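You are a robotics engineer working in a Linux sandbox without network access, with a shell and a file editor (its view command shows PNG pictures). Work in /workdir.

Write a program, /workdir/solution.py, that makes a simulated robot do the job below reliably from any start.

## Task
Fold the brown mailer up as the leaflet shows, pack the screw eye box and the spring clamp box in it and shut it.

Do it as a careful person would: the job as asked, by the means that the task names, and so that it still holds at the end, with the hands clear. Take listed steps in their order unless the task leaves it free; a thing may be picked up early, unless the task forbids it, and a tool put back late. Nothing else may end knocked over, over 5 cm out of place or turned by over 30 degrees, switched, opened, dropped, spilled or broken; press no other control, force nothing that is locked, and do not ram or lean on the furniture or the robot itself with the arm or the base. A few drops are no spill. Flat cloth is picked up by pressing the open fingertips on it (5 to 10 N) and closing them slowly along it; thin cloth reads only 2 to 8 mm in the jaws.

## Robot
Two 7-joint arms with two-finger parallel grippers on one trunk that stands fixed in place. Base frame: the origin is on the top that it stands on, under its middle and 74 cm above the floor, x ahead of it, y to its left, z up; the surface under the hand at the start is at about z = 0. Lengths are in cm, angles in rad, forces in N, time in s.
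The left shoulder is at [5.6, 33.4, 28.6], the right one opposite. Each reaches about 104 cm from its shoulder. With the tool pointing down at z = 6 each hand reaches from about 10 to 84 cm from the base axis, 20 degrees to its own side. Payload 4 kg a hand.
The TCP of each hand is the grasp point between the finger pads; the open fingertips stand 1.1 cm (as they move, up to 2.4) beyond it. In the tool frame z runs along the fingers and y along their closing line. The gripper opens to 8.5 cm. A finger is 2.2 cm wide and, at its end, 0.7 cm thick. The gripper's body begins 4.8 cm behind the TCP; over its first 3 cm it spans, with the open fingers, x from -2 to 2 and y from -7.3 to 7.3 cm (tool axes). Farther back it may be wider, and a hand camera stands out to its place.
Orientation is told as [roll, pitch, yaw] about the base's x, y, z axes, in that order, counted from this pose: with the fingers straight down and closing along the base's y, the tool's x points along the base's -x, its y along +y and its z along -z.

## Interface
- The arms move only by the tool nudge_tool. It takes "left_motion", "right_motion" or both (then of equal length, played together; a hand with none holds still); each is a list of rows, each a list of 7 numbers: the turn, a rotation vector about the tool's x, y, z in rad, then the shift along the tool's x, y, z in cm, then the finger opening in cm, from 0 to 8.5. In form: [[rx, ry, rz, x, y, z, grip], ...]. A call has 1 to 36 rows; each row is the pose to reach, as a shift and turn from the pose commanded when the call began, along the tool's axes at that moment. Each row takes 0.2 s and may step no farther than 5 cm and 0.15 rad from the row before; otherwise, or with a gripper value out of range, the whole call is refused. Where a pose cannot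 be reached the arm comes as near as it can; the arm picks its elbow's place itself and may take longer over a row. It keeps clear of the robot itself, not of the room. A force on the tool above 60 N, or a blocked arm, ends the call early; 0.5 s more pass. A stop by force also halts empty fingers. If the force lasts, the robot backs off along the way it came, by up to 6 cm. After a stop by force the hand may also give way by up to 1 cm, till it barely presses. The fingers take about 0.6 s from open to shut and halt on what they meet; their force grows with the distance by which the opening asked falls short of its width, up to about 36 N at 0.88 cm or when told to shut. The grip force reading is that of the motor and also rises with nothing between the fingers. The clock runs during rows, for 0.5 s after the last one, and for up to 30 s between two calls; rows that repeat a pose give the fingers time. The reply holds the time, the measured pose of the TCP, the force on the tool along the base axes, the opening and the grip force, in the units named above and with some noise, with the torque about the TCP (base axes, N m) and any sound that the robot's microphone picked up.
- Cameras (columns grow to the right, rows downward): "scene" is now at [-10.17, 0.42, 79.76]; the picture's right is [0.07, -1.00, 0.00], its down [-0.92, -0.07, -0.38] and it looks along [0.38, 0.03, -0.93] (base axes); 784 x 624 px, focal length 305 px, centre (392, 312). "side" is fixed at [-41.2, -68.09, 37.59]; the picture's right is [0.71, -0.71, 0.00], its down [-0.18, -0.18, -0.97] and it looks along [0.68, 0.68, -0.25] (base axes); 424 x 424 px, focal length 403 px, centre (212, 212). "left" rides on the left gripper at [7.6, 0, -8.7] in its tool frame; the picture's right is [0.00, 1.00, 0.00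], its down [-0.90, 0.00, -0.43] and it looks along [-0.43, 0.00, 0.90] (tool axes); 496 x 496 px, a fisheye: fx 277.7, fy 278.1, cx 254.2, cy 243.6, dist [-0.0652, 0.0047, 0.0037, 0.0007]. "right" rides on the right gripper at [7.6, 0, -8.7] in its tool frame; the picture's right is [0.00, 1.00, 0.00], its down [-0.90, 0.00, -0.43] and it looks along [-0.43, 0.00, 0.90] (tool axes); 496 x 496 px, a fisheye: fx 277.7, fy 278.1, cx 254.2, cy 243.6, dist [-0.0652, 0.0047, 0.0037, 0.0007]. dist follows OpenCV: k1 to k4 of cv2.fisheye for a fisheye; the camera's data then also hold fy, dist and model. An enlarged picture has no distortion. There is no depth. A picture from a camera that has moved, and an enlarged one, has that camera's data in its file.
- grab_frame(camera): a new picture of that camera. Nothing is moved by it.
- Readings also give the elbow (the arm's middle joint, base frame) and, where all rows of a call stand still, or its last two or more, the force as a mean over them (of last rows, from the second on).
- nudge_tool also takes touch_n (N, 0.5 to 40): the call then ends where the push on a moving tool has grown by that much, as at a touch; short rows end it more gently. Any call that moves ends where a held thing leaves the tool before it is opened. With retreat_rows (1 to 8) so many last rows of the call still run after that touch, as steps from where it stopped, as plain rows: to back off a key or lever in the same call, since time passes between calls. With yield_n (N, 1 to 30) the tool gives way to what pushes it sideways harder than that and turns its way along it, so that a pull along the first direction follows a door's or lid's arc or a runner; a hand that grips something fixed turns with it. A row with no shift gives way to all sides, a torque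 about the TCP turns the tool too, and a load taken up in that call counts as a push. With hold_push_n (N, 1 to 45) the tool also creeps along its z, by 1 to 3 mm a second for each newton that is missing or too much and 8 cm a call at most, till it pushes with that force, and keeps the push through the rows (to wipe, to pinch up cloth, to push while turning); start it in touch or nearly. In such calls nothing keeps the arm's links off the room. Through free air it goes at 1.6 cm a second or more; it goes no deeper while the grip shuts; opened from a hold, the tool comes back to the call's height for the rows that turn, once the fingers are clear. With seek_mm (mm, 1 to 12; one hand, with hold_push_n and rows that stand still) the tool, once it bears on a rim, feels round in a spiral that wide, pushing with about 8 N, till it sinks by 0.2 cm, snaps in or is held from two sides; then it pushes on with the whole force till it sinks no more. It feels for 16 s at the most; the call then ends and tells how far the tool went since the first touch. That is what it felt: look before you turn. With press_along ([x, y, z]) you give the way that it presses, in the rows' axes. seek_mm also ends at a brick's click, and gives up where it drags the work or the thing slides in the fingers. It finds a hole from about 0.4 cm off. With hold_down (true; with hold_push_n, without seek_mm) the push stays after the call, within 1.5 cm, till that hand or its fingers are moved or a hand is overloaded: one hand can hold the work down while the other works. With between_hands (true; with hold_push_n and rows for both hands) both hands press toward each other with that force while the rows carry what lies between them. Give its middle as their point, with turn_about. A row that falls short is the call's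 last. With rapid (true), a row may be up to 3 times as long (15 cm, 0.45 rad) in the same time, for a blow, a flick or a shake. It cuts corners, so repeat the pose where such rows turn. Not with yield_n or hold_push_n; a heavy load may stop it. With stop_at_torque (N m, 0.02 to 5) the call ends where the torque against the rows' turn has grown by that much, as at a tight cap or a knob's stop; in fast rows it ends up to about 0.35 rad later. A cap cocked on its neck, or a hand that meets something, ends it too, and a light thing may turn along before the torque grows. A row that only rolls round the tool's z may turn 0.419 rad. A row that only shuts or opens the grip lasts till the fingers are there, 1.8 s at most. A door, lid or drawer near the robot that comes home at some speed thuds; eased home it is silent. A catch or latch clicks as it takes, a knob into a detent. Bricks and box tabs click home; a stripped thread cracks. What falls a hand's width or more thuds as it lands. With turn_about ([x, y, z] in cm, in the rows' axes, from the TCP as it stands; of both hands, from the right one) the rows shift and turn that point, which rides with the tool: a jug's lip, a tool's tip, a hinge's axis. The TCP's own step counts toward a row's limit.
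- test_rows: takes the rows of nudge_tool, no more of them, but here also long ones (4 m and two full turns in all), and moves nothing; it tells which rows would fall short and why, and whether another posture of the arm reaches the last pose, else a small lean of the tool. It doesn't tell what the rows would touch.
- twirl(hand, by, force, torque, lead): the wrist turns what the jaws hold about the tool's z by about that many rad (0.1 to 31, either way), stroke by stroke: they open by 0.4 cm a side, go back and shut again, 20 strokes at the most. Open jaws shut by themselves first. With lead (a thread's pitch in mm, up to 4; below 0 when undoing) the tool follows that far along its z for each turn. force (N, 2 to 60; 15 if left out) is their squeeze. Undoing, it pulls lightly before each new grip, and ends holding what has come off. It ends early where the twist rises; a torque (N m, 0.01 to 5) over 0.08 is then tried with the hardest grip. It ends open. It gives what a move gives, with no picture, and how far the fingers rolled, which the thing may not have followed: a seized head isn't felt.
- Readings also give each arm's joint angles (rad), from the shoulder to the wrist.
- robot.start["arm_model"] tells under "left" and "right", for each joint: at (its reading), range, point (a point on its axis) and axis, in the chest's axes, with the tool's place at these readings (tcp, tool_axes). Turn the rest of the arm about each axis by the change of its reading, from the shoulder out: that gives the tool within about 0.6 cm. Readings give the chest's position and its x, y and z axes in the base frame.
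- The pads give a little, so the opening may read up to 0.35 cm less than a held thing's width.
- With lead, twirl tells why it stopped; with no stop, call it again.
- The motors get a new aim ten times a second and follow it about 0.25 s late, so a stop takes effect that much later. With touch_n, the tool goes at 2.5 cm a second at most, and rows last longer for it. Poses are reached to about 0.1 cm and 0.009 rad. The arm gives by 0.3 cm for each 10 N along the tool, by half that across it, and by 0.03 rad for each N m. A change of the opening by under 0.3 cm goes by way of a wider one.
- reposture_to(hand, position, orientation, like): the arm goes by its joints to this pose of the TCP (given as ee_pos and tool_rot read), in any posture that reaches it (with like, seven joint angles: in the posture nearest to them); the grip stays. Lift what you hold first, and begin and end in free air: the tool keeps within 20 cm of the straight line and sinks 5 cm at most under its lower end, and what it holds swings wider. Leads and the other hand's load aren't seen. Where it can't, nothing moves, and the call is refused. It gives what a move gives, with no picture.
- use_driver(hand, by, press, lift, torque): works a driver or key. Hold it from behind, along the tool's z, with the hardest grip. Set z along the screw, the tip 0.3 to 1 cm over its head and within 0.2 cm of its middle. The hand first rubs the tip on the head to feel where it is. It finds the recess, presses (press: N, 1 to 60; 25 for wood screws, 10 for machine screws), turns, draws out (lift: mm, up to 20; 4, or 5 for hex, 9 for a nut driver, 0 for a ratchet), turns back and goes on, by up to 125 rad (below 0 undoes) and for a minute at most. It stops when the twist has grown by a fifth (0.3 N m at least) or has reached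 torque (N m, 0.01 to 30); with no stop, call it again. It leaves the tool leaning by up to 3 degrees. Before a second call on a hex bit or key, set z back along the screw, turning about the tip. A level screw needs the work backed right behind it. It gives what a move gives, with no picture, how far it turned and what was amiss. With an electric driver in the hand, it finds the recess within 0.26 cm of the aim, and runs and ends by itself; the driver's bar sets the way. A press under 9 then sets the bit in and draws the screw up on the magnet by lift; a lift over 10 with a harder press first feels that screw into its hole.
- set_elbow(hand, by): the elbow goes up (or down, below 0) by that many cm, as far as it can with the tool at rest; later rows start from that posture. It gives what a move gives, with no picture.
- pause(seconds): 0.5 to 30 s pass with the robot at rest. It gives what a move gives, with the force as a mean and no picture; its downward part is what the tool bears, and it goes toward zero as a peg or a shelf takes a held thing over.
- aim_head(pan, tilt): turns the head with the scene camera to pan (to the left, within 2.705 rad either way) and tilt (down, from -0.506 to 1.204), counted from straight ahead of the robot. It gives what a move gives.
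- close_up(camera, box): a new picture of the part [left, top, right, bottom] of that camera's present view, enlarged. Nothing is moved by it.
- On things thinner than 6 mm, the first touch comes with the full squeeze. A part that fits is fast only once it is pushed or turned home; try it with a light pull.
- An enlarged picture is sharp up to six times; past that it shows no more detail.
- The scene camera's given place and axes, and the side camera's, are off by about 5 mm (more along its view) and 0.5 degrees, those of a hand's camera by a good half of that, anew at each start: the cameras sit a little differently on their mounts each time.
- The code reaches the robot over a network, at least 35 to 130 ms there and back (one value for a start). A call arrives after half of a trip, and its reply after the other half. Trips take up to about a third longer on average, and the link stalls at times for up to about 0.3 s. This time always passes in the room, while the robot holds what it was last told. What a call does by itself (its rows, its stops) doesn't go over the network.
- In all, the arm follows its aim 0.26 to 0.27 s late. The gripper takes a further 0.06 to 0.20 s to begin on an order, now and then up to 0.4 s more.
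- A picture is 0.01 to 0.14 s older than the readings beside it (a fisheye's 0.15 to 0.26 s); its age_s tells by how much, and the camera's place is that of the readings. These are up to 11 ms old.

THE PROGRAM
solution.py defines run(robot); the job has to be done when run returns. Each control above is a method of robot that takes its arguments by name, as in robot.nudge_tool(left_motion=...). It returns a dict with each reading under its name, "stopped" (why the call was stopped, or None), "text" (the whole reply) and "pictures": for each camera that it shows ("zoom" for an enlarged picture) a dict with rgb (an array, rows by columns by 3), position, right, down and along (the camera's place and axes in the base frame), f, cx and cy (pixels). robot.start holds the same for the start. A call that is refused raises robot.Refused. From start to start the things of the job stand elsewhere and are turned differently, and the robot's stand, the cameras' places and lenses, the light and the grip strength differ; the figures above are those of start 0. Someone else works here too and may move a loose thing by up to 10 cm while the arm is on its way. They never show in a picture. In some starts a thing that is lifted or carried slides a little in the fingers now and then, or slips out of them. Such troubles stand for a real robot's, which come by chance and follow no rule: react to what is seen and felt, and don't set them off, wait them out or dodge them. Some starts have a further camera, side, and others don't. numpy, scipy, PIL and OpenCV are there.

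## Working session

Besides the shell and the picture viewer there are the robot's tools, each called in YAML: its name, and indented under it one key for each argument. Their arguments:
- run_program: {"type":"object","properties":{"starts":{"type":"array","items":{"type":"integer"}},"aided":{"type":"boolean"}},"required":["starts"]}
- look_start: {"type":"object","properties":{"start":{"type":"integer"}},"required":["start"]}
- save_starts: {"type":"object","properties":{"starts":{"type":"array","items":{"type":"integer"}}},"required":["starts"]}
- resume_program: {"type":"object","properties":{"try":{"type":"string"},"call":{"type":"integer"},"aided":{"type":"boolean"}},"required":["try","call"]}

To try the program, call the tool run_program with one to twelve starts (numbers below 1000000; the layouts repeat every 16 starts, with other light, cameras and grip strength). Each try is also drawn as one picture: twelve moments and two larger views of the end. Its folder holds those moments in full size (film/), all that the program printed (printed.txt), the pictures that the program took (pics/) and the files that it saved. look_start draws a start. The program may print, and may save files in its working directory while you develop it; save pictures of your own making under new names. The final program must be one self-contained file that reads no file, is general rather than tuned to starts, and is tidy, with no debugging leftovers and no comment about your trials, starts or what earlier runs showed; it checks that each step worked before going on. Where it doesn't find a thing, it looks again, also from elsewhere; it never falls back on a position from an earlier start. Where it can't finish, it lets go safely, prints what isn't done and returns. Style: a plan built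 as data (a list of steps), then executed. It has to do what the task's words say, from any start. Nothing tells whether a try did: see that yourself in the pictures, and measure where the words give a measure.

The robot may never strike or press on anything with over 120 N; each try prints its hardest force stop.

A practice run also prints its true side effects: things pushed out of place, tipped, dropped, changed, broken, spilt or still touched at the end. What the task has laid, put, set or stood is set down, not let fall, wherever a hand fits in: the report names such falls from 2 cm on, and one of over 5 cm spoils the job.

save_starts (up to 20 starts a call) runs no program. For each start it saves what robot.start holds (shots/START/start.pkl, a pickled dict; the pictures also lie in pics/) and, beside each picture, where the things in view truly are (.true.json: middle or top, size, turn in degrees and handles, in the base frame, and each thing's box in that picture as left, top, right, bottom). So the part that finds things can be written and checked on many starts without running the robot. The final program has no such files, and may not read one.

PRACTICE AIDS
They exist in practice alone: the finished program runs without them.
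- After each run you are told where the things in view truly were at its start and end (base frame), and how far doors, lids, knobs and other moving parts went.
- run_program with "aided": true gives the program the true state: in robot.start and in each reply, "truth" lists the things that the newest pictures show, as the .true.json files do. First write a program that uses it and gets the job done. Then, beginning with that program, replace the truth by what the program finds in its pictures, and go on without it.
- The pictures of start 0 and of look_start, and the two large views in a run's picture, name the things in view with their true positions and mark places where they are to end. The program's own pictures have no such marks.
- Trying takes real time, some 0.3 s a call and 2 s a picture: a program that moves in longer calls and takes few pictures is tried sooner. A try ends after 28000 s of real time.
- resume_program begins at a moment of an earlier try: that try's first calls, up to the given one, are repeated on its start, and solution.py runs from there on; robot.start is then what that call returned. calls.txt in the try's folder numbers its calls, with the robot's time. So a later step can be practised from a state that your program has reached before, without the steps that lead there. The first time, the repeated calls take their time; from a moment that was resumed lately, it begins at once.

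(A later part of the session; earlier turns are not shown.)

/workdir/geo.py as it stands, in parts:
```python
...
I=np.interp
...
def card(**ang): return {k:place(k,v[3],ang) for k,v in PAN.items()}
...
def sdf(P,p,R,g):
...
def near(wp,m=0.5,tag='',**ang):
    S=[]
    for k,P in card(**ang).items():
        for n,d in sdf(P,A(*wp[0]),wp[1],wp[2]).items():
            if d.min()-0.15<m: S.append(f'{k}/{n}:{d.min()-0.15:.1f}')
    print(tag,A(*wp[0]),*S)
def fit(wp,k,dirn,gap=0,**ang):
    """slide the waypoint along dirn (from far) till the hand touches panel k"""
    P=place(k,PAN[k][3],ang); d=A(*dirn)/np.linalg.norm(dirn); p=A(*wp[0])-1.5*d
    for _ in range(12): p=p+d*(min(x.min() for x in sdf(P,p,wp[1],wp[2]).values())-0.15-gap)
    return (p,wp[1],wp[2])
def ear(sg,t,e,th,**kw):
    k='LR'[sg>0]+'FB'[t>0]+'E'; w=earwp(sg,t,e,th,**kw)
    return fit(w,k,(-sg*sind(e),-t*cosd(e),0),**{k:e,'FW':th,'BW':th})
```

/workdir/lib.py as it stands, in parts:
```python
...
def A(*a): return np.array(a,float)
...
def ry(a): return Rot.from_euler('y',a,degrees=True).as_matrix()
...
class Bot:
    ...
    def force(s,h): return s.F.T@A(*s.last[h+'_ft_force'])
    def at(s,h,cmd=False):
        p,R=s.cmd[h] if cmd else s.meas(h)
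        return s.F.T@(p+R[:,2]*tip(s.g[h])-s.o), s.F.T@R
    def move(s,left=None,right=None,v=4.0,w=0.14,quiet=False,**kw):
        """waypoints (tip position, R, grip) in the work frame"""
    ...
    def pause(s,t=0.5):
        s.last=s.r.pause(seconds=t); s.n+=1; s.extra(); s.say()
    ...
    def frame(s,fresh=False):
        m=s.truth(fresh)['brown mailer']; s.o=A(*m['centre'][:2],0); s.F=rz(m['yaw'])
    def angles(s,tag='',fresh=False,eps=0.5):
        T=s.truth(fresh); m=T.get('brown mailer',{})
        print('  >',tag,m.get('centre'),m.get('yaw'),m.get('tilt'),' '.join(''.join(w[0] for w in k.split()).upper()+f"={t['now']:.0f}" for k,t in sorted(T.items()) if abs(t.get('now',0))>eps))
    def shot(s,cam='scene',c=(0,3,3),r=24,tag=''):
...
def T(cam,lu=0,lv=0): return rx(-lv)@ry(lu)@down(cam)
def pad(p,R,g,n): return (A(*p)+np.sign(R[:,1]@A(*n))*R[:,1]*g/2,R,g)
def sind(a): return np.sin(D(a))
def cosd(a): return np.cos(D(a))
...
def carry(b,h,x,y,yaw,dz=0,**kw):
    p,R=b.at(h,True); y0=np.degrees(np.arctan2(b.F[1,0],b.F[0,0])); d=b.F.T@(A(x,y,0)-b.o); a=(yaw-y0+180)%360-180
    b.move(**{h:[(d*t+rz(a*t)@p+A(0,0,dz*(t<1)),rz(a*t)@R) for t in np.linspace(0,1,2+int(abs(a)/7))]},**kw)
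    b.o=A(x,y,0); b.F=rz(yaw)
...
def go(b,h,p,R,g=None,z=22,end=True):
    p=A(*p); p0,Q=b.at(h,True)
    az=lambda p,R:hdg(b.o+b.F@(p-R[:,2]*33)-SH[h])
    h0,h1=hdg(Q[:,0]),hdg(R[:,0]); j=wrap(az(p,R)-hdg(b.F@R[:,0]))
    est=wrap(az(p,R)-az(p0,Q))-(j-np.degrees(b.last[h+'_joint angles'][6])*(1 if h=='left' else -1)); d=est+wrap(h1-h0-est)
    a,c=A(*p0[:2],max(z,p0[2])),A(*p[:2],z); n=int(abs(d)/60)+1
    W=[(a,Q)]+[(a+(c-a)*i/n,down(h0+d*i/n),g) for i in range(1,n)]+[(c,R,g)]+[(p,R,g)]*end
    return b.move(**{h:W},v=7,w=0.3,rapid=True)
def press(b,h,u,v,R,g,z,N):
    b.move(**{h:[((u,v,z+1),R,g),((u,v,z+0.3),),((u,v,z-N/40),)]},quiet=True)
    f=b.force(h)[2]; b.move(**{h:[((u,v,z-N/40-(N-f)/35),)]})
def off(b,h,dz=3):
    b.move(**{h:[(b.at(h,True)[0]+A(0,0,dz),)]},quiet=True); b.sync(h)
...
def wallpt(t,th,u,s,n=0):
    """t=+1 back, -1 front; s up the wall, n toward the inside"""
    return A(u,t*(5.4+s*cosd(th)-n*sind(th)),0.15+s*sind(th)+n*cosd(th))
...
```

resume_program:
  try: "033_start2"
  call: 104
  aided: true

```text
start 2: the program ran to its end; ended at 206 s after 21 calls; force stops 0; side effects: parcel front is still touched; parcel left inner is still touched; picture: runs/034_start2/film.png
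truly, at the start (base frame, cm): brown mailer middle [24.8, -12.2, 0.2], turned 114.0 degrees; screw eye box middle [19.1, -37.0, 1.0], turned 74.0 degrees; brown mailer inside top [24.4, -12.4, 0.3], turned 114.0 degrees; spring clamp box middle [21.8, 23.3, 0.9], turned 58.0 degrees; brown mailer front wall middle [32.2, -8.9, 0.2], turned to 0.0 degrees (shut 90.0, open 0.0); brown mailer left inner wall middle [32.2, -28.8, 0.2], turned to 0.0 degrees (shut 90.0, open 0.0); brown mailer left front ear middle [36.7, -19.3, 0.2], turned to -0.0 degrees (shut 90.0, open 0.0); brown mailer right front ear middle [27.4, 1.4, 0.2], turned to -0.0 degrees (shut 90.0, open 0.0); brown mailer left wall top middle [31.0, -26.1, 0.2], turned to 0.0 degrees (shut 90.0, open 0.0); brown mailer left outer wall middle [29.7, -23.2, 0.2], turned to -0.0 degrees (shut 90.0, open 0.0)
truly, at the end (base frame, cm): brown mailer middle [31.2, 15.0, 0.2], turned 90.0 degrees; screw eye box middle [19.1, -37.0, 1.0], turned 74.0 degrees; brown mailer inside top [30.8, 15.0, 0.3], turned 90.0 degrees; spring clamp box middle [25.2, 40.0, 0.9], turned 111.0 degrees; brown mailer left inner wall middle [31.1, 6.0, 6.4], turned to 75.0 degrees (shut 90.0, open 0.0); brown mailer left wall top middle [31.1, 3.3, 5.5], turned to 28.2 degrees (shut 90.0, open 0.0); brown mailer front wall middle [36.6, 14.9, 3.0], turned to 89.9 degrees (shut 90.0, open 0.0); brown mailer right front ear middle [36.7, 26.3, 2.8], turned to -0.5 degrees (shut 90.0, open 0.0); brown mailer left front ear middle [34.1, 6.0, 2.8], turned to 89.4 degrees (shut 90.0, open 0.0); brown mailer left outer wall middle [31.1, 4.5, 2.7], turned to 64.4 degrees (shut 90.0, open 0.0); brown mailer left back ear middle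 [26.0, 5.9, 3.7], turned to 87.8 degrees (shut 90.0, open 0.0); brown mailer right outer wall middle [31.3, 27.1, 0.2], turned to 0.9 degrees (shut 90.0, open 0.0); brown mailer left lid wing middle [20.5, 5.9, 9.8], turned to 60.2 degrees (shut 90.0, open 0.0); brown mailer right wall top middle [31.3, 30.2, 0.3], turned to 1.2 degrees (shut 90.0, open 0.0); brown mailer back wall middle [24.1, 15.0, 2.4], turned to 53.1 degrees (shut 90.0, open 0.0); brown mailer right back ear middle [24.3, 26.4, 2.3], turned to 1.0 degrees (shut 90.0, open 0.0)
truly, parts that move: brown mailer front wall turns from 90 (shut) to 0 (open) degrees: 0 at the start, 0 to 90.5 on the way, 89.9 at the end; brown mailer left inner wall turns from 90 (shut) to 0 (open) degrees: 0 at the start, -1.1 to 82.3 on the way, 75 at the end; brown mailer left front ear turns from 90 (shut) to 0 (open) degrees: -0 at the start, -0 to 91 on the way, 89.4 at the end; brown mailer right front ear turns from 90 (shut) to 0 (open) degrees: -0 at the start, -0.5 to -0 on the way, -0.5 at the end; brown mailer left wall top turns from 90 (shut) to 0 (open) degrees: 0 at the start, -1 to 37.8 on the way, 28.2 at the end; brown mailer left outer wall turns from 90 (shut) to 0 (open) degrees: -0 at the start, -0.3 to 90.5 on the way, 64.4 at the end; brown mailer right outer wall turns from 90 (shut) to 0 (open) degrees: 0.5 at the start, 0.5 to 2.6 on the way, 0.9 at the end; brown mailer left back ear turns from 90 (shut) to 0 (open) degrees: 88.4 at the start, 86.3 to 94.9 on the way, 87.8 at the end
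#2 t=193.4 R [-10.53  -0.66   9.07] e[-0.13 -0.06 -0.13] F[-2.9  0.5  0.1] g4.17
  >  [31.2, 15.1, 0.2] 90.0 0 BW=52 FW=90 LBE=92 LFE=90 LIW=12 LLW=60 LOW=90 LWT=16 RBE=1 ROW=1 RWT=1
#4 t=194.6 R [-8.73 -0.71  8.01] e[-0.03 -0.11 -0.19] F[-1.7  0.4  0.4] g4.29
  >  [31.2, 15.1, 0.2] 90.0 0 BW=52 FW=90 LBE=95 LFE=90 LIW=14 LLW=60 LOW=90 LWT=38 RBE=1 ROW=1 RWT=1
#6 t=196.0 R [-7.69 -0.69  6.43] e[ 0.11 -0.09  0.03] F[0.1 0.5 4.1] g4.88
  >  [31.2, 15.0, 0.2] 90.0 0 BW=52 FW=90 LBE=94 LFE=91 LIW=47 LLW=60 LOW=90 LWT=30 RBE=1 ROW=1 RWT=1
#9 t=197.9 R [-7.58 -0.74  4.75] e[ 0.07 -0.14  0.15] F[-1.2  1.5  6.8] g5.28
  >  [31.3, 15.0, 0.2] 90.0 0 BW=52 FW=90 LBE=88 LFE=90 LIW=77 LLW=60 LOW=87 LWT=20 RBE=1 ROW=1 RWT=1
#10 t=198.9 R [-7.54 -0.83  3.48] e[-0.04 -0.23  0.28] F[-2.6  0.7  9.7] g5.28
  >  [31.3, 15.0, 0.2] 90.0 0 BW=53 FW=90 LBE=91 LFE=90 LIW=82 LLW=60 LOW=90 LWT=15 RBE=1 ROW=1 RWT=1
#12 t=200.7 R [-7.58 -0.76  2.41] e[ 0.02 -0.16  0.11] F[-0.7 -0.1  6.9] g5.55
  >  [31.3, 15.0, 0.2] 90.0 0 BW=53 FW=90 LBE=90 LFE=90 LIW=82 LLW=60 LOW=89 LWT=18 RBE=1 ROW=1 RWT=1
#13 t=201.7 R [-8.   -0.68  2.38] e[ 0.25 -0.08  0.18] F[ 2.6 -1.5  4. ] g5.49
  >  [31.2, 15.0, 0.2] 90.0 0 BW=53 FW=90 LBE=86 LFE=90 LIW=78 LLW=60 LOW=86 LWT=22 RBE=1 ROW=1 RWT=1
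   ! stopped in row 2 (right hand): the held thing left the tool; the commanded pose is now the measured one
#14 t=202.8 R [-8.26 -0.76  2.69] e[0. 0. 0.] F[0.1 0.3 4.2] g5.41
  >  [31.2, 15.0, 0.2] 90.0 0 BW=54 FW=90 LBE=87 LFE=90 LIW=75 LLW=60 LOW=85 LWT=24 RBE=1 ROW=1 RWT=1
   ! stopped in row 2 (right hand): the held thing left the tool; the commanded pose is now the measured one
#15 t=204.0 R [-8.45 -0.71  2.54] e[0. 0. 0.] F[0.2 0.2 2.9] g4.84
  >  [31.2, 14.9, 0.2] 90.0 0 BW=54 FW=90 LBE=86 LFE=89 LIW=76 LLW=60 LOW=85 LWT=24 RBE=1 ROW=1 RWT=1
   ! stopped in row 4 (right hand): the held thing left the tool; the commanded pose is now the measured one
#17 t=205.5 R [-8.76 -0.6   7.05] e[0. 0. 0.] F[0.  0.  2.9] g3.28
  > rest [31.2, 15.0, 0.2] 90.0 0 BW=53 FW=90 LBE=88 LFE=89 LIW=72 LLW=60 LOW=59 LWT=27 RBE=1 ROW=1 RWT=1
```

```bash
cd /workdir && ./last 1
```

```text
14:02:50
runs/034_start2
125 206.0 s grab_frame
```

View /workdir/v/sheet.jpg

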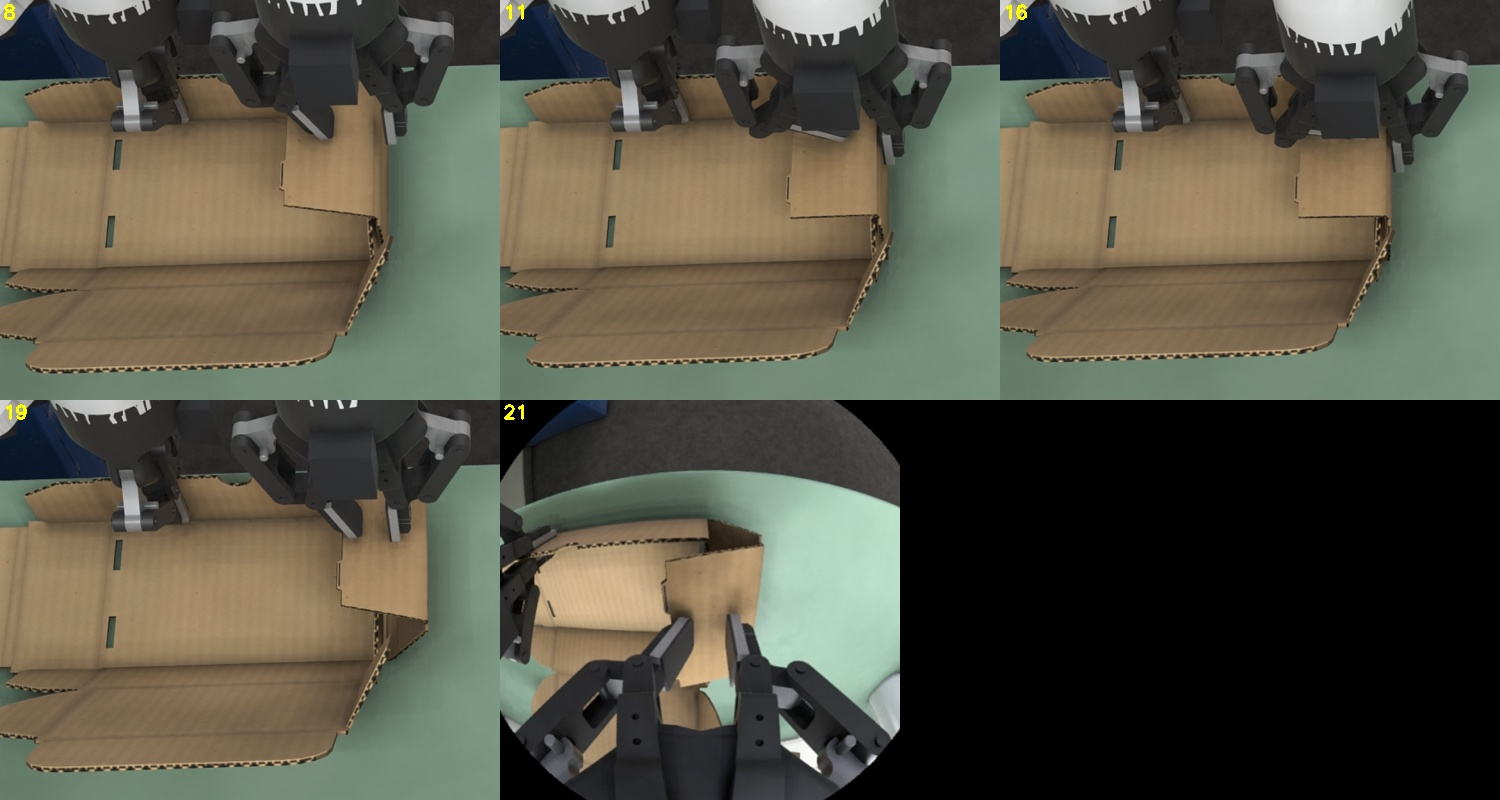

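```bash
cd /workdir
cat > t1.py <<'E'
from geo import *
for th in(78,90):
  for e in(-10,20,50,80,110,140,160):
    near(ear(-1,1,e,th,z=1.8),0.8,e,FW=90,BW=th,LBE=e,LLW=10)
E
python3 t1.py | sed 's/LBE\/\(pad\|fin\)[^ ]* *//g'
cat > e1.py <<'E'
def run(robot):
    b=Bot(robot); b.frame()
    b.move(left=[((19.2,0,3),T(0),6)],quiet=True); press(b,'left',19.2,0,T(0),6,0.3,25); b.frame()
    def W(s,dl):
        E=A(-10.2,5.4+14.8*cosd(s),0.15+14.8*sind(s)); R=T(180,0,I(s,[90,120],[4,15]))
        up=-R[:,2] if s<86 else A(0,cosd(s),sind(s))
        return pad(E-up*dl,R,6,(0,-1,0))
    go(b,'right',*W(52,-3),z=24); b.move(right=[W(52,2.5)],quiet=True)
    for S in((65,80,95,110,120,128),(134,139),(143,)):
        b.move(right=[W(a,I(a,[70,110],[2.5,4])) for a in S],v=3); b.angles(fresh=True)
    b.pause(4); b.shot('side')
    for S in((125,105),(90,78)):
        b.move(right=[W(a,3.5) for a in S]); b.angles(fresh=True)
    b.move(right=[W(76,-4)]); b.angles('rest',True)
    off(b,'left',8); b.move(right=[((-16,2,20),)],quiet=True); b.frame(True)
    b.move(left=[((17,-6.3,9),T(0),5),((5,-6.3,8),),((5,-6,1.5),),((5,-5.4,1.3),None,2),((5,-5.4,1.3),None,0)]); b.frame()
    carry(b,'left',31,15,90,v=3); b.angles(); b.frame()
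E
./mk e1.py
```

```text
-10 [-12.     8.38   1.8 ] LLW/ink-:0.3 LLW/palm:0.4 LLW/bbox:-0.5
20 [-12.79   6.32   1.8 ] LLW/bbox:-0.2
50 [-12.25   4.19   1.8 ] LBE/ink+:0.8 LBE/fol-:0.8 LBE/ink-:0.8 LLW/cpl+:0.4 LLW/drv+:0.8 LLW/palm:0.2
80 [-10.86   2.8    1.8 ] LBE/fol+:0.5 LBE/ink+:0.5 LBE/fol-:0.6 LBE/ink-:0.6 LLW/cpl+:-0.2 LLW/drv+:-0.2
110 [-9.21  2.24  1.8 ] LBE/fol+:0.6 LBE/ink+:0.6 LLW/cpl+:0.8 LLW/drv+:0.8
140 [-7.34  2.61  1.8 ] LLW/cpl+:0.8 LLW/drv+:0.8
160 [-6.28  3.45  1.8 ] L/cpl+:0.1 L/drv+:0.1 LLW/cpl+:0.4 LLW/drv+:0.4
-10 [-12.06   7.61   1.8 ] LLW/palm:0.5
20 [-12.71   5.65   1.8 ] LLW/bbox:-0.4
50 [-12.25   3.69   1.8 ] LLW/ink+:0.2 LLW/palm:0.1 LLW/bbox:0.5
80 [-10.89   2.28   1.8 ] LBE/ink+:0.8 LLW/cpl+:-0.7 LLW/drv+:-0.7 LLW/palm:0.2
110 [-9.1   1.74  1.8 ] L/cpl+:-0.6 L/drv+:-0.6 LLW/cpl+:-0.7 LLW/drv+:-0.7
140 [-7.34  2.09  1.8 ] L/cpl+:-0.7 L/drv+:-0.7 LLW/cpl+:-0.7 LLW/drv+:-0.7
160 [-6.28  2.94  1.8 ] L/fol+:0.7 L/cpl+:-0.7 L/drv+:-0.7 L/palm:0.3 LLW/cpl+:0.4 LLW/drv+:0.4 LLW/palm:0.3
```

resume_program:
  try: "029_start2"
  call: 71
  aided: true

```text
start 2: the program ran to its end; ended at 168 s after 25 calls; force stops 0; side effects: parcel front is still touched; picture: runs/035_start2/film.png
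truly, at the start (base frame, cm): brown mailer middle [24.8, -12.2, 0.2], turned 114.0 degrees; screw eye box middle [19.1, -37.0, 1.0], turned 74.0 degrees; brown mailer inside top [24.4, -12.4, 0.3], turned 114.0 degrees; spring clamp box middle [21.8, 23.3, 0.9], turned 58.0 degrees; brown mailer front wall middle [32.2, -8.9, 0.2], turned to 0.0 degrees (shut 90.0, open 0.0); brown mailer left inner wall middle [32.2, -28.8, 0.2], turned to 0.0 degrees (shut 90.0, open 0.0); brown mailer left front ear middle [36.7, -19.3, 0.2], turned to -0.0 degrees (shut 90.0, open 0.0); brown mailer right front ear middle [27.4, 1.4, 0.2], turned to -0.0 degrees (shut 90.0, open 0.0); brown mailer left wall top middle [31.0, -26.1, 0.2], turned to 0.0 degrees (shut 90.0, open 0.0); brown mailer left outer wall middle [29.7, -23.2, 0.2], turned to -0.0 degrees (shut 90.0, open 0.0)
truly, at the end (base frame, cm): brown mailer middle [31.2, 15.1, 0.2], turned 90.0 degrees; screw eye box middle [19.1, -37.0, 1.0], turned 74.0 degrees; brown mailer inside top [30.8, 15.1, 0.3], turned 90.0 degrees; spring clamp box middle [26.4, 39.9, 0.9], turned 107.0 degrees; brown mailer front wall middle [36.6, 15.1, 2.9], turned to 89.7 degrees (shut 90.0, open 0.0); brown mailer right front ear middle [36.6, 26.5, 2.8], turned to -0.5 degrees (shut 90.0, open 0.0); brown mailer right outer wall middle [31.1, 27.2, 0.2], turned to 0.3 degrees (shut 90.0, open 0.0); brown mailer right wall top middle [31.1, 30.2, 0.2], turned to -0.3 degrees (shut 90.0, open 0.0); brown mailer back wall middle [25.1, 15.0, 2.8], turned to 74.8 degrees (shut 90.0, open 0.0); brown mailer right back ear middle [25.0, 26.4, 2.7], turned to -1.1 degrees (shut 90.0, open 0.0); brown mailer right inner wall middle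 [31.1, 33.3, 0.2], turned to 0.3 degrees (shut 90.0, open 0.0); brown mailer lid middle [23.0, 15.0, 10.6], turned to 0.7 degrees (shut 90.0, open 0.0); brown mailer right lid wing middle [23.0, 25.2, 10.6], turned to 1.1 degrees (shut 90.0, open 0.0); brown mailer left front ear middle [36.7, 3.8, 2.8], turned to -0.5 degrees (shut 90.0, open 0.0); brown mailer left outer wall middle [31.3, 3.0, 0.2], turned to 0.1 degrees (shut 90.0, open 0.0); brown mailer left back ear middle [25.1, 3.7, 2.7], turned to -1.1 degrees (shut 90.0, open 0.0)
truly, parts that move: brown mailer front wall turns from 90 (shut) to 0 (open) degrees: 0 at the start, 0 to 89.8 on the way, 89.7 at the end; brown mailer left inner wall turns from 90 (shut) to 0 (open) degrees: 0 at the start, 0 to 0 on the way, 0 at the end; brown mailer left front ear turns from 90 (shut) to 0 (open) degrees: -0 at the start, -0.5 to -0 on the way, -0.5 at the end; brown mailer right front ear turns from 90 (shut) to 0 (open) degrees: -0 at the start, -0.6 to -0 on the way, -0.5 at the end; brown mailer left wall top turns from 90 (shut) to 0 (open) degrees: 0 at the start, 0 to 0 on the way, 0 at the end; brown mailer left outer wall turns from 90 (shut) to 0 (open) degrees: -0 at the start, -0 to 0.5 on the way, 0.1 at the end; brown mailer right inner wall turns from 90 (shut) to 0 (open) degrees: 0.8 at the start, 0.1 to 0.8 on the way, 0.3 at the end; brown mailer right wall top turns from 90 (shut) to 0 (open) degrees: 0.7 at the start, -0.3 to 0.7 on the way, -0.3 at the end
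#3 t=142.8 L [19.14 -0.17  0.17] e[-0.06 -0.17  0.65] F[ 0.1  1.1 23.8] g6.28
#4 t=146.3 R [-10.64  11.72  14.82] e[-0.44 -0.01 -0.19] F[ 0.2 -0.8 -0.3] g5.89
#6 t=149.8 R [-10.54  -4.06   9.52] e[-0.34  0.08  0.08] F[0.3 2.4 0.3] g5.97
  >  [29.2, -0.2, 0.2] 95.0 0 LLW=10 L=4 RBE=1 RFE=-1 RLW=1
#8 t=151.0 R [-10.46  -5.6    8.13] e[-0.26  0.05  0.12] F[-0.7  1.5  1.3] g5.97
  >  [29.2, -0.2, 0.2] 95.0 0 LLW=11 L=6 RFE=-1 RLW=1
#10 t=152.0 R [-10.41  -6.02   7.6 ] e[-0.21  0.11  0.18] F[-0.4  1.   1.9] g5.97
  >  [29.2, -0.2, 0.2] 95.0 0 LBE=-2 LLW=12 L=9 RBE=-2 RFE=-1 RLW=1
#12 t=156.7 L [19.13 -0.16  0.17] e[-0.07 -0.16  0.65] F[ 0.6  2.6 22.7] g6.28 R [-10.45  -5.99   7.58] e[-0.25  0.13  0.16] F[-0.1  1.   2.1] g5.92
#15 t=158.0 R [-10.58  -0.33  11.59] e[-0.38  0.16  0.03] F[-0.1  1.3 -0.3] g5.92
  >  [29.2, -0.2, 0.2] 95.0 0 LBE=-1 LLW=10 L=3 RBE=-1 RLW=1
#17 t=159.2 R [-10.59   5.38  11.4 ] e[-0.39  0.14  0.06] F[ 0.2  0.2 -0.8] g5.92
  >  [29.2, -0.2, 0.2] 95.0 0 BW=78 LBE=-1 LLW=10 L=1 RBE=-1 RLW=1
#19 t=160.3 R [-10.24   6.13  18.92] e[-0.04 -0.13  0.21] F[-0.5  0.5 -0.2] g5.92
  > rest [29.2, -0.2, 0.2] 95.0 0 BW=78 FW=77 LBE=-1 LLW=10 L=1 RBE=-1 RLW=1
   ! stopped in row 2 (left hand): the held thing left the tool; the commanded pose is now the measured one
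#24 t=166.3 L [ 4.86 -5.44  1.49] e[-0.14 -0.04  0.19] F[-0.  -0.5  0.6] g0.28
#25 t=168.2 L [19.22 -9.07  1.48] e[-0.08 -0.16  0.18] F[-1.8  0.6  4.7] g0.28
  >  [31.2, 15.1, 0.2] 90.0 0 BW=75 FW=90 LBE=-1 L=1 RBE=-1 RLW=1
```

```bash
cd /workdir && ./last
cat > t1.py <<'E'
from geo import *
def clear(w,skip,**ang):
    C=card(**ang); P=np.vstack([C[k] for k in('L','LLW','TF','BW','FW','LFE') if k!=skip])[::2]
    return min(x.min() for x in sdf(P,A(*w[0]),w[1],w[2]).values())-0.15
for e in(-15,0,20,40,60,80,110,140,160):
    best=[]
    for hd in(0,20,-20):
      for lu in(0,8,16,24,30):
        for lv in(-8,0,8,14,20):
            c=9
            for th in(75,90) if e<100 else(75,82):
                p=wallpt(1,th,-(9+3.6*cosd(e)+1.4*sind(e)),2.2,3.6*sind(e)-1.4*cosd(e)); p[2]=2
                c=min(c,clear((p,T(180+hd,-lu,-lv),0),'LBE',FW=90,BW=th,LLW=10))
                if c<0.9: break
            if c>=0.9: best.append((round(np.hypot(lu,lv*.7)),hd,lu,lv,round(float(c),1)))
    print(e,sorted(best)[:4])
E
python3 t1.py
```

```text
14:07:07
runs/035_start2
96 168.2 s nudge_tool
-15 [(33, -20, 30, 20, 0.9)]
0 [(30, -20, 30, 0, 1.0), (30, 0, 30, 0, 0.9), (30, 20, 30, 0, 0.9), (31, -20, 30, -8, 0.9)]
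20 [(28, 0, 24, 20, 1.5), (30, -20, 30, 0, 1.0), (30, 0, 30, 0, 1.0), (30, 20, 30, 0, 1.3)]
40 [(21, 20, 16, 20, 1.2), (26, 0, 24, 14, 1.4), (28, 0, 24, 20, 1.5), (28, 20, 24, 20, 1.3)]
60 [(21, 20, 16, 20, 1.2), (26, 0, 24, 14, 1.0), (26, 20, 24, 14, 1.2), (28, 20, 24, 20, 2.0)]
80 [(26, 20, 24, 14, 1.2), (28, 20, 24, 20, 1.5), (32, 20, 30, 14, 1.9), (33, 20, 30, 20, 2.1)]
110 [(10, -20, 0, 14, 1.1), (14, -20, 0, 20, 1.2), (14, 0, 0, 20, 1.3), (14, 20, 0, 20, 1.2)]
140 [(14, -20, 0, 20, 1.4), (14, 0, 0, 20, 1.6), (14, 20, 0, 20, 1.4), (16, -20, 8, 20, 1.4)]
160 [(14, -20, 0, 20, 0.9), (14, 0, 0, 20, 1.0), (14, 20, 0, 20, 0.9), (16, -20, 8, 20, 0.9)]
```

```bash
cd /workdir && cat >> geo.py <<'E'
def bear(sg,e,th):
    E=[-15,0,25,50,70,90,120,160]
    g=I(e,E,[8.5,8.5,8,5.5,3,0,0,0]); lu=I(e,E,[13,13,13,12,8,3,0,0]); lv=I(e,E,[0,0,6,16,19,20,20,21]); d=I(e,E,[4.3,4.3,4.3,4.1,3.9,3.7,3.5,3.4])
    R=T(90-90*sg,sg*lu,-lv); p=wallpt(1,th,sg*(9+d*cosd(e)+1.0*sind(e)),2.2,d*sind(e)-1.0*cosd(e)); p[2]=1.8+g*sind(lv)*.8
    p=p-(g/2+0.3*(g>0))*R[:,1]*np.sign(R[1,1]); k='LR'[sg>0]+'BE'
    return fit((p,R,g),k,(-sg*sind(e),-cosd(e),0),**{k:e,'BW':th})
E
cat > t1.py <<'E'
from geo import *
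for th in(75,90):
  for e in(-15,0,25,50,70,90,120,160):
    w=bear(-1,e,th); near(w,1.0,e,FW=90,BW=th,LBE=e,LLW=10)
E
python3 t1.py | sed 's/LBE\/\(pad\|fin\)[^ ]* *//g'
```

```text
-15 [-12.88   3.47   1.8 ] LLW/ink+:0.5 LLW/drv+:0.8 LLW/palm:0.2
0 [-13.3    2.42   1.8 ] LLW/palm:1.0
25 [-13.47   1.13   2.02] LFE/fin-:0.9 LLW/cpl+:0.9 LOW/pad-:1.0
50 [-12.78   0.94   2.17] LFE/fol-:0.4 LFE/cpl-:0.3 LOW/pad-:0.7
70 [-11.61   1.18   2.  ] LFE/fol-:0.9 LFE/cpl-:0.5 LOW/pad-:0.9
90 [-10.25   2.4    1.8 ] LBE/fol+:0.5 LBE/ink+:0.5 LBE/fol-:0.8 LBE/ink-:0.8
120 [-8.57  2.29  1.8 ] LBE/ink+:0.8 
160 [-6.23  3.71  1.8 ] 
-15 [-12.99   2.56   1.8 ] LLW/ink+:0.3 LLW/palm:0.4 LLW/body:-0.2 LLW/bbox:0.2
0 [-13.3   1.3   1.8] LLW/ink+:0.8 LLW/palm:0.7 LLW/body:0.8
25 [-13.28   0.12   2.02] LFE/pad-:0.4 LFE/fin-:-0.1 LFE/fol-:0.8 LFE/ink-:0.7 LLW/cpl+:0.9
50 [-12.56   0.1    2.17] LFE/fin-:0.5 LFE/fol-:0.1 LFE/cpl-:0.3 LFE/ink-:0.4 LLW/fol+:0.9 LLW/cpl+:0.4 LLW/drv+:0.5 LOW/pad-:0.7
70 [-11.54   0.47   2.  ] LFE/fol-:0.2 LFE/cpl-:0.1 LLW/cpl+:0.6 LLW/drv+:0.6 LOW/pad-:0.9
90 [-10.25   1.7    1.8 ] LLW/cpl+:0.1 LLW/drv+:0.1
120 [-8.42  1.69  1.8 ] L/cpl+:0.8 L/drv+:0.8 LLW/cpl+:0.5 LLW/drv+:0.5
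160 [-6.22  3.09  1.8 ] L/cpl+:-0.4 L/drv+:-0.4 LLW/cpl+:0.4 LLW/drv+:0.4
```

```bash
cd /workdir && sed -i 's/\[8.5,8.5,8,5.5,3,0,0,0\]/[8.5,8.5,7,4.3,2,0,0,0]/' geo.py && cat > st.py <<'E'
def ears(b,h,sg,th):
    M=lambda W,**k:b.move(**{h:W},**k)
    w=bear(sg,-10,th); go(b,h,w[0]+A(3*sg,0,1),w[1],w[2],z=12); M([w],quiet=True)
    for S in((0,25,50),(70,90),(120,140,160)):
        M([bear(sg,e,th+I(e,[0,25,90,160],[0,6,4,0])*(th<80)) for e in S],v=2); b.angles()
    b.pause(1.5)
    w=bear(sg,120,th); M([bear(sg,140,th),w,(w[0]+A(0,-2.5,6),)],quiet=True); b.angles('rest')
    w=ear(sg,-1,-12,90); M([(w[0]+A(0,0,5),w[1]),w],quiet=True)
    M([ear(sg,-1,e,90) for e in(15,40,65,90,115,140,160)],v=2); b.pause(1.5)
    w=ear(sg,-1,120,90); M([ear(sg,-1,140,90),w,(w[0]+A(0,0,6),),((18*sg,-2,12),)],quiet=True); b.angles('rest')
def sideup(b,h,o,sg,piv):
    H,RH=b.at(o,True)
    def roll(a): P=A(-sg*piv,0,0); return (P+ry(-sg*a)@(H-P),ry(-sg*a)@RH,0)
    def W(E,l,dl=2.3,gap=0):
        R=T(-90,sg*l,-5); return (A(*E)+R[:,2]*dl+ry(sg*l)@A(sg*(1.25+gap),0,0),R,0)
    def E(f): return A(sg*(9.3+11.3*cosd(f)+0.15*sind(f)),-0.4,0.15+11.3*sind(f))
    a=np.degrees(np.arcsin(6/(20.6+piv)))
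    b.move(**{o:[roll(a)],h:[((24*sg,-1,12),)]},quiet=True); go(b,h,*W((20.3*sg,-0.4,5.4),25,gap=1.2),z=12)
    b.move(**{h:[W((20.3*sg,-0.4,5.4),25)]}); b.angles()
    b.move(**{o:[roll(a/2),roll(0)],h:[W((19.9*sg,-0.4,5.5),25),W(E(30),25)]}); b.angles()
    b.move(**{h:[W(E(f),I(f,[30,80],[25,0])) for f in(45,60,75,90)]},v=2.5); b.angles()
E
cat > e1.py <<'E'
def run(robot):
    b=Bot(robot); b.frame(); ears(b,'right',-1,75); sideup(b,'right','left',-1,20.6); R=T(-90,0,-7)
    for q,z,g in((-8.3,9.2,0),(-6.3,8.2,0),(-4.8,6.7,0),(-5.2,6.6,5),(-5.2,4.8,5),(-5.2,3.2,4.6)):
        b.move(right=[((q-g/2,-0.9,z),R,g)]*2,v=2); b.angles(fresh=z>8)
    b.shot(r=16)
E
./mk st.py e1.py
```

```text
(no output)
```

resume_program:
  try: "035_start2"
  call: 96
  aided: true

```text
start 2: the program ran to its end; ended at 203 s after 26 calls; force stops 0; side effects: parcel front is still touched; parcel left inner is still touched; picture: runs/036_start2/film.png
truly, at the start (base frame, cm): brown mailer middle [24.8, -12.2, 0.2], turned 114.0 degrees; screw eye box middle [19.1, -37.0, 1.0], turned 74.0 degrees; brown mailer inside top [24.4, -12.4, 0.3], turned 114.0 degrees; spring clamp box middle [21.8, 23.3, 0.9], turned 58.0 degrees; brown mailer front wall middle [32.2, -8.9, 0.2], turned to 0.0 degrees (shut 90.0, open 0.0); brown mailer left inner wall middle [32.2, -28.8, 0.2], turned to 0.0 degrees (shut 90.0, open 0.0); brown mailer left front ear middle [36.7, -19.3, 0.2], turned to -0.0 degrees (shut 90.0, open 0.0); brown mailer right front ear middle [27.4, 1.4, 0.2], turned to -0.0 degrees (shut 90.0, open 0.0); brown mailer left wall top middle [31.0, -26.1, 0.2], turned to 0.0 degrees (shut 90.0, open 0.0); brown mailer left outer wall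 middle [29.7, -23.2, 0.2], turned to -0.0 degrees (shut 90.0, open 0.0)
truly, at the end (base frame, cm): brown mailer middle [31.0, 15.3, 0.2], turned 90.0 degrees; screw eye box middle [19.1, -37.0, 1.0], turned 74.0 degrees; brown mailer inside top [30.6, 15.3, 0.3], turned 90.0 degrees; spring clamp box middle [26.4, 41.1, 0.9], turned 108.0 degrees; brown mailer left inner wall middle [31.0, 8.5, 4.4], turned to 89.9 degrees (shut 90.0, open 0.0); brown mailer left wall top middle [31.0, 6.2, 5.9], turned to 40.4 degrees (shut 90.0, open 0.0); brown mailer left front ear middle [34.1, 6.3, 2.8], turned to 89.5 degrees (shut 90.0, open 0.0); brown mailer left outer wall middle [31.0, 6.0, 2.9], turned to 89.8 degrees (shut 90.0, open 0.0); brown mailer front wall middle [36.4, 15.3, 2.9], turned to 89.7 degrees (shut 90.0, open 0.0); brown mailer left back ear middle [26.6, 6.4, 3.5], turned to 92.4 degrees (shut 90.0, open 0.0); brown mailer right front ear middle [36.4, 26.7, 2.8], turned to -0.5 degrees (shut 90.0, open 0.0); brown mailer right outer wall middle [31.0, 27.4, 0.2], turned to 0.9 degrees (shut 90.0, open 0.0); brown mailer left lid wing middle [22.6, 6.1, 10.7], turned to 60.9 degrees (shut 90.0, open 0.0); brown mailer back wall middle [24.4, 15.3, 2.7], turned to 64.7 degrees (shut 90.0, open 0.0); brown mailer right wall top middle [30.9, 30.5, 0.3], turned to 1.3 degrees (shut 90.0, open 0.0); brown mailer right back ear middle [24.4, 26.6, 2.5], turned to -1.0 degrees (shut 90.0, open 0.0)
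truly, parts that move: brown mailer front wall turns from 90 (shut) to 0 (open) degrees: 0 at the start, 0 to 95.2 on the way, 89.7 at the end; brown mailer left inner wall turns from 90 (shut) to 0 (open) degrees: 0 at the start, 0 to 89.9 on the way, 89.9 at the end; brown mailer left front ear turns from 90 (shut) to 0 (open) degrees: -0 at the start, -1.4 to 161.2 on the way, 89.5 at the end; brown mailer right front ear turns from 90 (shut) to 0 (open) degrees: -0 at the start, -0.6 to -0 on the way, -0.5 at the end; brown mailer left wall top turns from 90 (shut) to 0 (open) degrees: 0 at the start, -0.1 to 65.2 on the way, 40.4 at the end; brown mailer left outer wall turns from 90 (shut) to 0 (open) degrees: -0 at the start, -0 to 90.5 on the way, 89.8 at the end; brown mailer right inner wall turns from 90 (shut) to 0 (open) degrees: 0.8 at the start, 0.1 to 2.6 on the way, 1.3 at the end; brown mailer right wall top turns from 90 (shut) to 0 (open) degrees: 0.7 at the start, -0.3 to 3.1 on the way, 1.3 at the end
 15.5, 0.2] 89.0 0 BW=78 FW=90 LBE=83 LFE=-1 LLW=69 LOW=1 RBE=-1 ROW=1
#5 t=175.3 R [-6.13  3.42  1.87] e[ 0.1  -0.29  0.07] F[-0.2  0.5  0.2] g0.0
  >  [31.0, 15.4, 0.2] 89.0 0 BW=64 FW=90 LBE=148 LFE=-1 LLW=72 LOW=1 ROW=1
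#6 t=177.4 L [ 4.87 -5.34  1.44] e[ 0.12  0.04 -0.05] F[ 1.1 -0.1  4.2] g0.32 R [-6.21  3.47  1.86] e[ 0.02 -0.24  0.06] F[-1.1 -0.9  0.3] g0.0
  > rest [31.2, 15.2, 0.2] 90.0 0 BW=64 FW=90 LBE=82 LFE=-1 LLW=61 LOW=1 RBE=-1 ROW=1
#9 t=182.7 R [-6.52 -2.76  2.32] e[-0.11 -0.19 -0.08] F[-0.7  0.4  0.9] g0.0
#10 t=184.8 L [ 4.8  -5.42  1.42] e[ 0.05 -0.04 -0.07] F[1.1 0.3 3.7] g0.31 R [-6.57 -2.77  2.31] e[-0.16 -0.2  -0.09] F[0.1 1.5 0.1] g0.0
  > rest [31.2, 15.2, 0.2] 90.0 0 BW=65 FW=90 LFE=89 LLW=61 LOW=1 RBE=-1 ROW=1
#13 t=190.7 R [-21.46  -0.19   2.23] e[ 0.09  0.02 -0.06] F[-0.1 -0.4 -0.3] g0.0
#14 t=191.7 R [-20.42  -0.19   2.77] e[ 0.04  0.03 -0.03] F[-0.4 -1.   0.1] g0.0
  >  [31.1, 15.5, 2.6] 90.0 10 BW=65 FW=85 LBE=82 LFE=89 LOW=1 RBE=-1 RIW=3 ROW=2 RWT=3
#15 t=192.8 L [ 4.94 -5.17  1.49] e[0.19 0.21 0.  ] F[ 1.9 -0.1 -0.2] g0.3 R [-19.42  -0.38   3.12] e[-0.1  -0.16 -0.08] F[-1.7  0.1  0.7] g0.0
  >  [31.0, 15.3, 0.2] 90.0 0 BW=65 FW=90 LBE=82 LFE=89 LIW=10 LOW=18 LWT=11 RBE=-1 RIW=1 ROW=1 RWT=1
#16 t=195.0 R [-10.6   -0.34   9.08] e[ 0.1  -0.14 -0.08] F[-0.6 -0.2 -0.2] g0.0
  >  [31.0, 15.3, 0.2] 90.0 0 BW=65 FW=89 LBE=86 LFE=89 LIW=6 LLW=61 LOW=84 LWT=7 RBE=-1 ROW=1 RWT=1
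#17 t=196.3 R [-8.42 -1.04  9.08] e[-0.12 -0.14 -0.12] F[-3.   0.8  0.9] g0.0
  >  [31.0, 15.3, 0.2] 90.0 0 BW=65 FW=90 LBE=91 LFE=90 LIW=12 LLW=61 LOW=90 LWT=14 RBE=-1 ROW=1 RWT=1
#19 t=197.6 R [-6.52 -1.11  8.21] e[-0.22 -0.21  0.01] F[-3.4 -0.1  0.4] g0.0
  >  [30.9, 15.4, 0.2] 90.0 0 BW=65 FW=90 LBE=95 LFE=91 LIW=13 LLW=61 LOW=90 LWT=41 ROW=1 RWT=1
#21 t=199.0 R [-4.82 -1.07  6.77] e[-0.02 -0.17  0.07] F[-1.2  0.1  2.5] g0.0
  >  [31.0, 15.4, 0.2] 90.0 0 BW=65 FW=90 LBE=101 LFE=91 LIW=16 LLW=61 LOW=90 LWT=65 ROW=1 RWT=1
#22 t=200.3 R [-7.73 -1.23  6.72] e[-0.03 -0.33  0.12] F[-0.3 -0.8  1.1] g5.01
  >  [31.0, 15.3, 0.2] 90.0 0 BW=65 FW=90 LBE=101 LFE=90 LIW=17 LLW=61 LOW=90 LWT=65 RBE=-1 ROW=1 RWT=1
#23 t=201.3 R [-7.69 -1.22  4.9 ] e[ 0.01 -0.32  0.1 ] F[-0.6 -0.5  5. ] g5.1
  >  [31.0, 15.3, 0.2] 90.0 0 BW=65 FW=90 LBE=97 LFE=90 LIW=60 LLW=61 LOW=90 LWT=51 RBE=-1 ROW=1 RWT=1
#24 t=202.3 R [-7.38 -1.22  3.34] e[ 0.12 -0.32  0.14] F[1.  0.5 4.4] g4.76
  >  [31.0, 15.3, 0.2] 90.0 0 BW=65 FW=90 LBE=93 LFE=90 LIW=89 LLW=61 LOW=90 LWT=41 RBE=-1 ROW=1 RWT=1
```

```bash
cd /workdir && ./last 1
```

```text
14:13:47
runs/036_start2
122 202.6 s close_up
```

View /workdir/v/sheet.jpg

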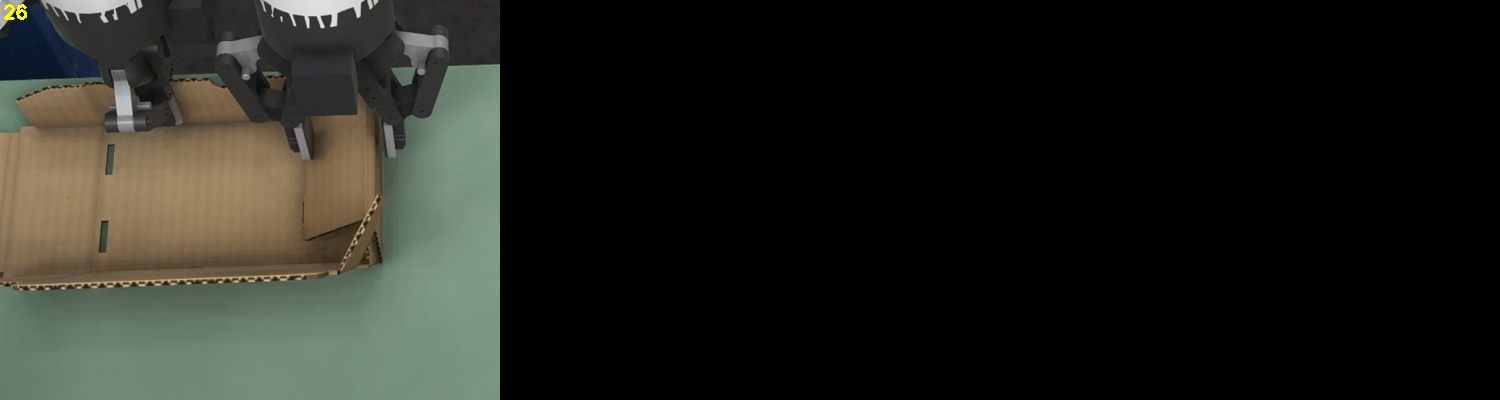

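```bash
cd /workdir && head -5 runs/036_start2/printed.txt; cat > e1.py <<'E'
def run(robot):
    b=Bot(robot); b.frame(True); R=T(-90,0,-7)
    for q,z,g in((-5.8,2.4,3.7),(-7,2.2,2.5),(-8,2.2,1.5),(-8.95,2.2,0)):
        b.move(right=[((q-g/2,-0.9,z),R,g)]*2,v=2); b.angles()
    b.shot(r=16)
E
./mk e1.py
```

```text
#1 t=170.0 R [-15.77   2.87   2.71] e[ 0.29 -0.2  -0.09] F[-0.3 -0.2 -0.4] g8.49
#3 t=172.4 R [-12.69   1.13   2.11] e[ 0.03 -0.1   0.04] F[-1.   0.6 -0.9] g4.32
  >  [31.3, 15.2, 0.7] 91.0 5 BW=90 FW=95 LBE=37 LLW=10 RBE=-1 ROW=1
#4 t=174.0 R [-10.36   2.06   1.76] e[-0.12 -0.12 -0.04] F[-2.6  0.5 -0.4] g0.0
  >  [31.0, 15.5, 0.2] 89.0 0 BW=78 FW=90 LBE=83 LFE=-1 LLW=69 LOW=1 RBE=-1 ROW=1
```

resume_program:
  try: "036_start2"
  call: 120
  aided: true

```text
start 2: the program ran to its end; ended at 208 s after 7 calls; force stops 0; side effects: parcel front is still touched; parcel left side is still touched; parcel left inner is still touched; picture: runs/037_start2/film.png
truly, at the start (base frame, cm): brown mailer middle [24.8, -12.2, 0.2], turned 114.0 degrees; screw eye box middle [19.1, -37.0, 1.0], turned 74.0 degrees; brown mailer inside top [24.4, -12.4, 0.3], turned 114.0 degrees; spring clamp box middle [21.8, 23.3, 0.9], turned 58.0 degrees; brown mailer front wall middle [32.2, -8.9, 0.2], turned to 0.0 degrees (shut 90.0, open 0.0); brown mailer left inner wall middle [32.2, -28.8, 0.2], turned to 0.0 degrees (shut 90.0, open 0.0); brown mailer left front ear middle [36.7, -19.3, 0.2], turned to -0.0 degrees (shut 90.0, open 0.0); brown mailer right front ear middle [27.4, 1.4, 0.2], turned to -0.0 degrees (shut 90.0, open 0.0); brown mailer left wall top middle [31.0, -26.1, 0.2], turned to 0.0 degrees (shut 90.0, open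 0.0); brown mailer left outer wall middle [29.7, -23.2, 0.2], turned to -0.0 degrees (shut 90.0, open 0.0)
truly, at the end (base frame, cm): brown mailer middle [30.8, 14.9, 0.2], turned 90.0 degrees; screw eye box middle [19.1, -37.0, 1.0], turned 74.0 degrees; brown mailer inside top [30.4, 14.9, 0.3], turned 90.0 degrees; spring clamp box middle [26.4, 41.1, 0.9], turned 108.0 degrees; brown mailer left inner wall middle [30.8, 7.6, 4.2], turned to 109.4 degrees (shut 90.0, open 0.0); brown mailer left wall top middle [30.8, 5.7, 6.0], turned to 29.7 degrees (shut 90.0, open 0.0); brown mailer left front ear middle [33.8, 5.9, 2.8], turned to 89.4 degrees (shut 90.0, open 0.0); brown mailer left outer wall middle [30.8, 5.5, 2.9], turned to 89.1 degrees (shut 90.0, open 0.0); brown mailer front wall middle [36.2, 14.9, 2.9], turned to 89.5 degrees (shut 90.0, open 0.0); brown mailer left back ear middle [26.4, 5.9, 3.5], turned to 89.0 degrees (shut 90.0, open 0.0); brown mailer right front ear middle [36.3, 26.2, 2.8], turned to -0.5 degrees (shut 90.0, open 0.0); brown mailer right outer wall middle [30.9, 27.0, 0.2], turned to 0.8 degrees (shut 90.0, open 0.0); brown mailer back wall middle [24.3, 15.0, 2.7], turned to 65.0 degrees (shut 90.0, open 0.0); brown mailer left lid wing middle [22.4, 5.8, 10.7], turned to 60.9 degrees (shut 90.0, open 0.0); brown mailer right wall top middle [30.9, 30.1, 0.2], turned to 1.3 degrees (shut 90.0, open 0.0); brown mailer right back ear middle [24.4, 26.3, 2.5], turned to -1.0 degrees (shut 90.0, open 0.0)
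truly, parts that move: brown mailer front wall turns from 90 (shut) to 0 (open) degrees: 0 at the start, 0 to 95.2 on the way, 89.5 at the end; brown mailer left inner wall turns from 90 (shut) to 0 (open) degrees: 0 at the start, 0 to 109.4 on the way, 109.4 at the end; brown mailer left front ear turns from 90 (shut) to 0 (open) degrees: -0 at the start, -1.4 to 161.2 on the way, 89.4 at the end; brown mailer right front ear turns from 90 (shut) to 0 (open) degrees: -0 at the start, -0.5 to -0 on the way, -0.5 at the end; brown mailer left wall top turns from 90 (shut) to 0 (open) degrees: 0 at the start, -0.1 to 65.2 on the way, 29.7 at the end; brown mailer left outer wall turns from 90 (shut) to 0 (open) degrees: -0 at the start, -0 to 90.5 on the way, 89.1 at the end; brown mailer right outer wall turns from 90 (shut) to 0 (open) degrees: 0.3 at the start, 0.1 to 2.4 on the way, 0.8 at the end; brown mailer right wall top turns from 90 (shut) to 0 (open) degrees: -0.3 at the start, -0.3 to 3.1 on the way, 1.3 at the end
#2 t=203.7 R [-7.59 -1.28  2.81] e[ 0.06 -0.38  0.41] F[-0.9 -4.7 13.4] g3.89
  >  [30.9, 15.3, 0.2] 90.0 0 BW=65 FW=90 LBE=90 LFE=89 LIW=100 LLW=61 LOW=89 LWT=36 RBE=-1 ROW=1 RWT=1
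#3 t=205.3 R [-7.8  -1.2   2.63] e[ 0.45 -0.3   0.43] F[ 5.2 -3.7 11.3] g3.68
  >  [30.9, 15.2, 0.2] 90.0 0 BW=65 FW=90 LBE=89 LFE=89 LIW=108 LLW=61 LOW=89 LWT=32 RBE=-1 ROW=1 RWT=1
#4 t=206.6 R [-8.   -1.1   2.61] e[ 0.75 -0.2   0.41] F[11.2 -3.5  7.5] g3.68
  >  [30.8, 15.0, 0.2] 90.0 0 BW=65 FW=90 LBE=89 LFE=89 LIW=109 LLW=61 LOW=89 LWT=30 RBE=-1 ROW=1 RWT=1
#5 t=207.6 R [-8.11 -1.1   2.63] e[ 0.84 -0.2   0.43] F[12.  -3.3  7. ] g3.68
  >  [30.8, 14.9, 0.2] 90.0 0 BW=65 FW=90 LBE=89 LFE=89 LIW=109 LLW=61 LOW=89 LWT=30 RBE=-1 ROW=1 RWT=1
```

```bash
cd /workdir
cat > e1.py <<'E'
def run(robot):
    b=Bot(robot); b.frame(True); R=T(180)
    def W(t,th,r): return (wallpt(t,th,-3,r,-0.15)+A(0,t*I(th,[90,135],[1.25,0.65]),0),R,0)
    b.move(right=[((-10,9,23),R,0),((-3,12,23),),W(1,76,18)]+[W(1,a,17.5) for a in(90,105,120,128)]+[W(1,133,12),W(1,134,6)],v=3); b.angles()
    for a in(141,148,155,162):
        b.move(right=[W(1,a,6)]*2); b.angles()
        if b.force('right')[2]>34: break
    b.pause(3)
    b.move(right=[W(1,134,6),W(1,131,12)]+[W(1,a,17.5) for a in(126,112,100,88,76)]+[((-3,12,23),),((-3,-8,23),)],v=3); b.angles('rest',True)
    b.move(right=[((-3,-8.5,3.5),)]+[W(-1,a,I(a,[90,130],[3.5,4.6])) for a in(90,105,120,134)],v=3); b.angles()
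    for a in(144,154,164):
        b.move(right=[W(-1,a,4.6)]*2); b.angles()
        if b.force('right')[2]>34: break
    b.pause(3)
    b.move(right=[W(-1,a,4.4) for a in(130,110,90,70)]+[((-3,-9,10),)],v=3); b.angles('rest',True)
E
./mk e1.py
```

```text
(no output)
```

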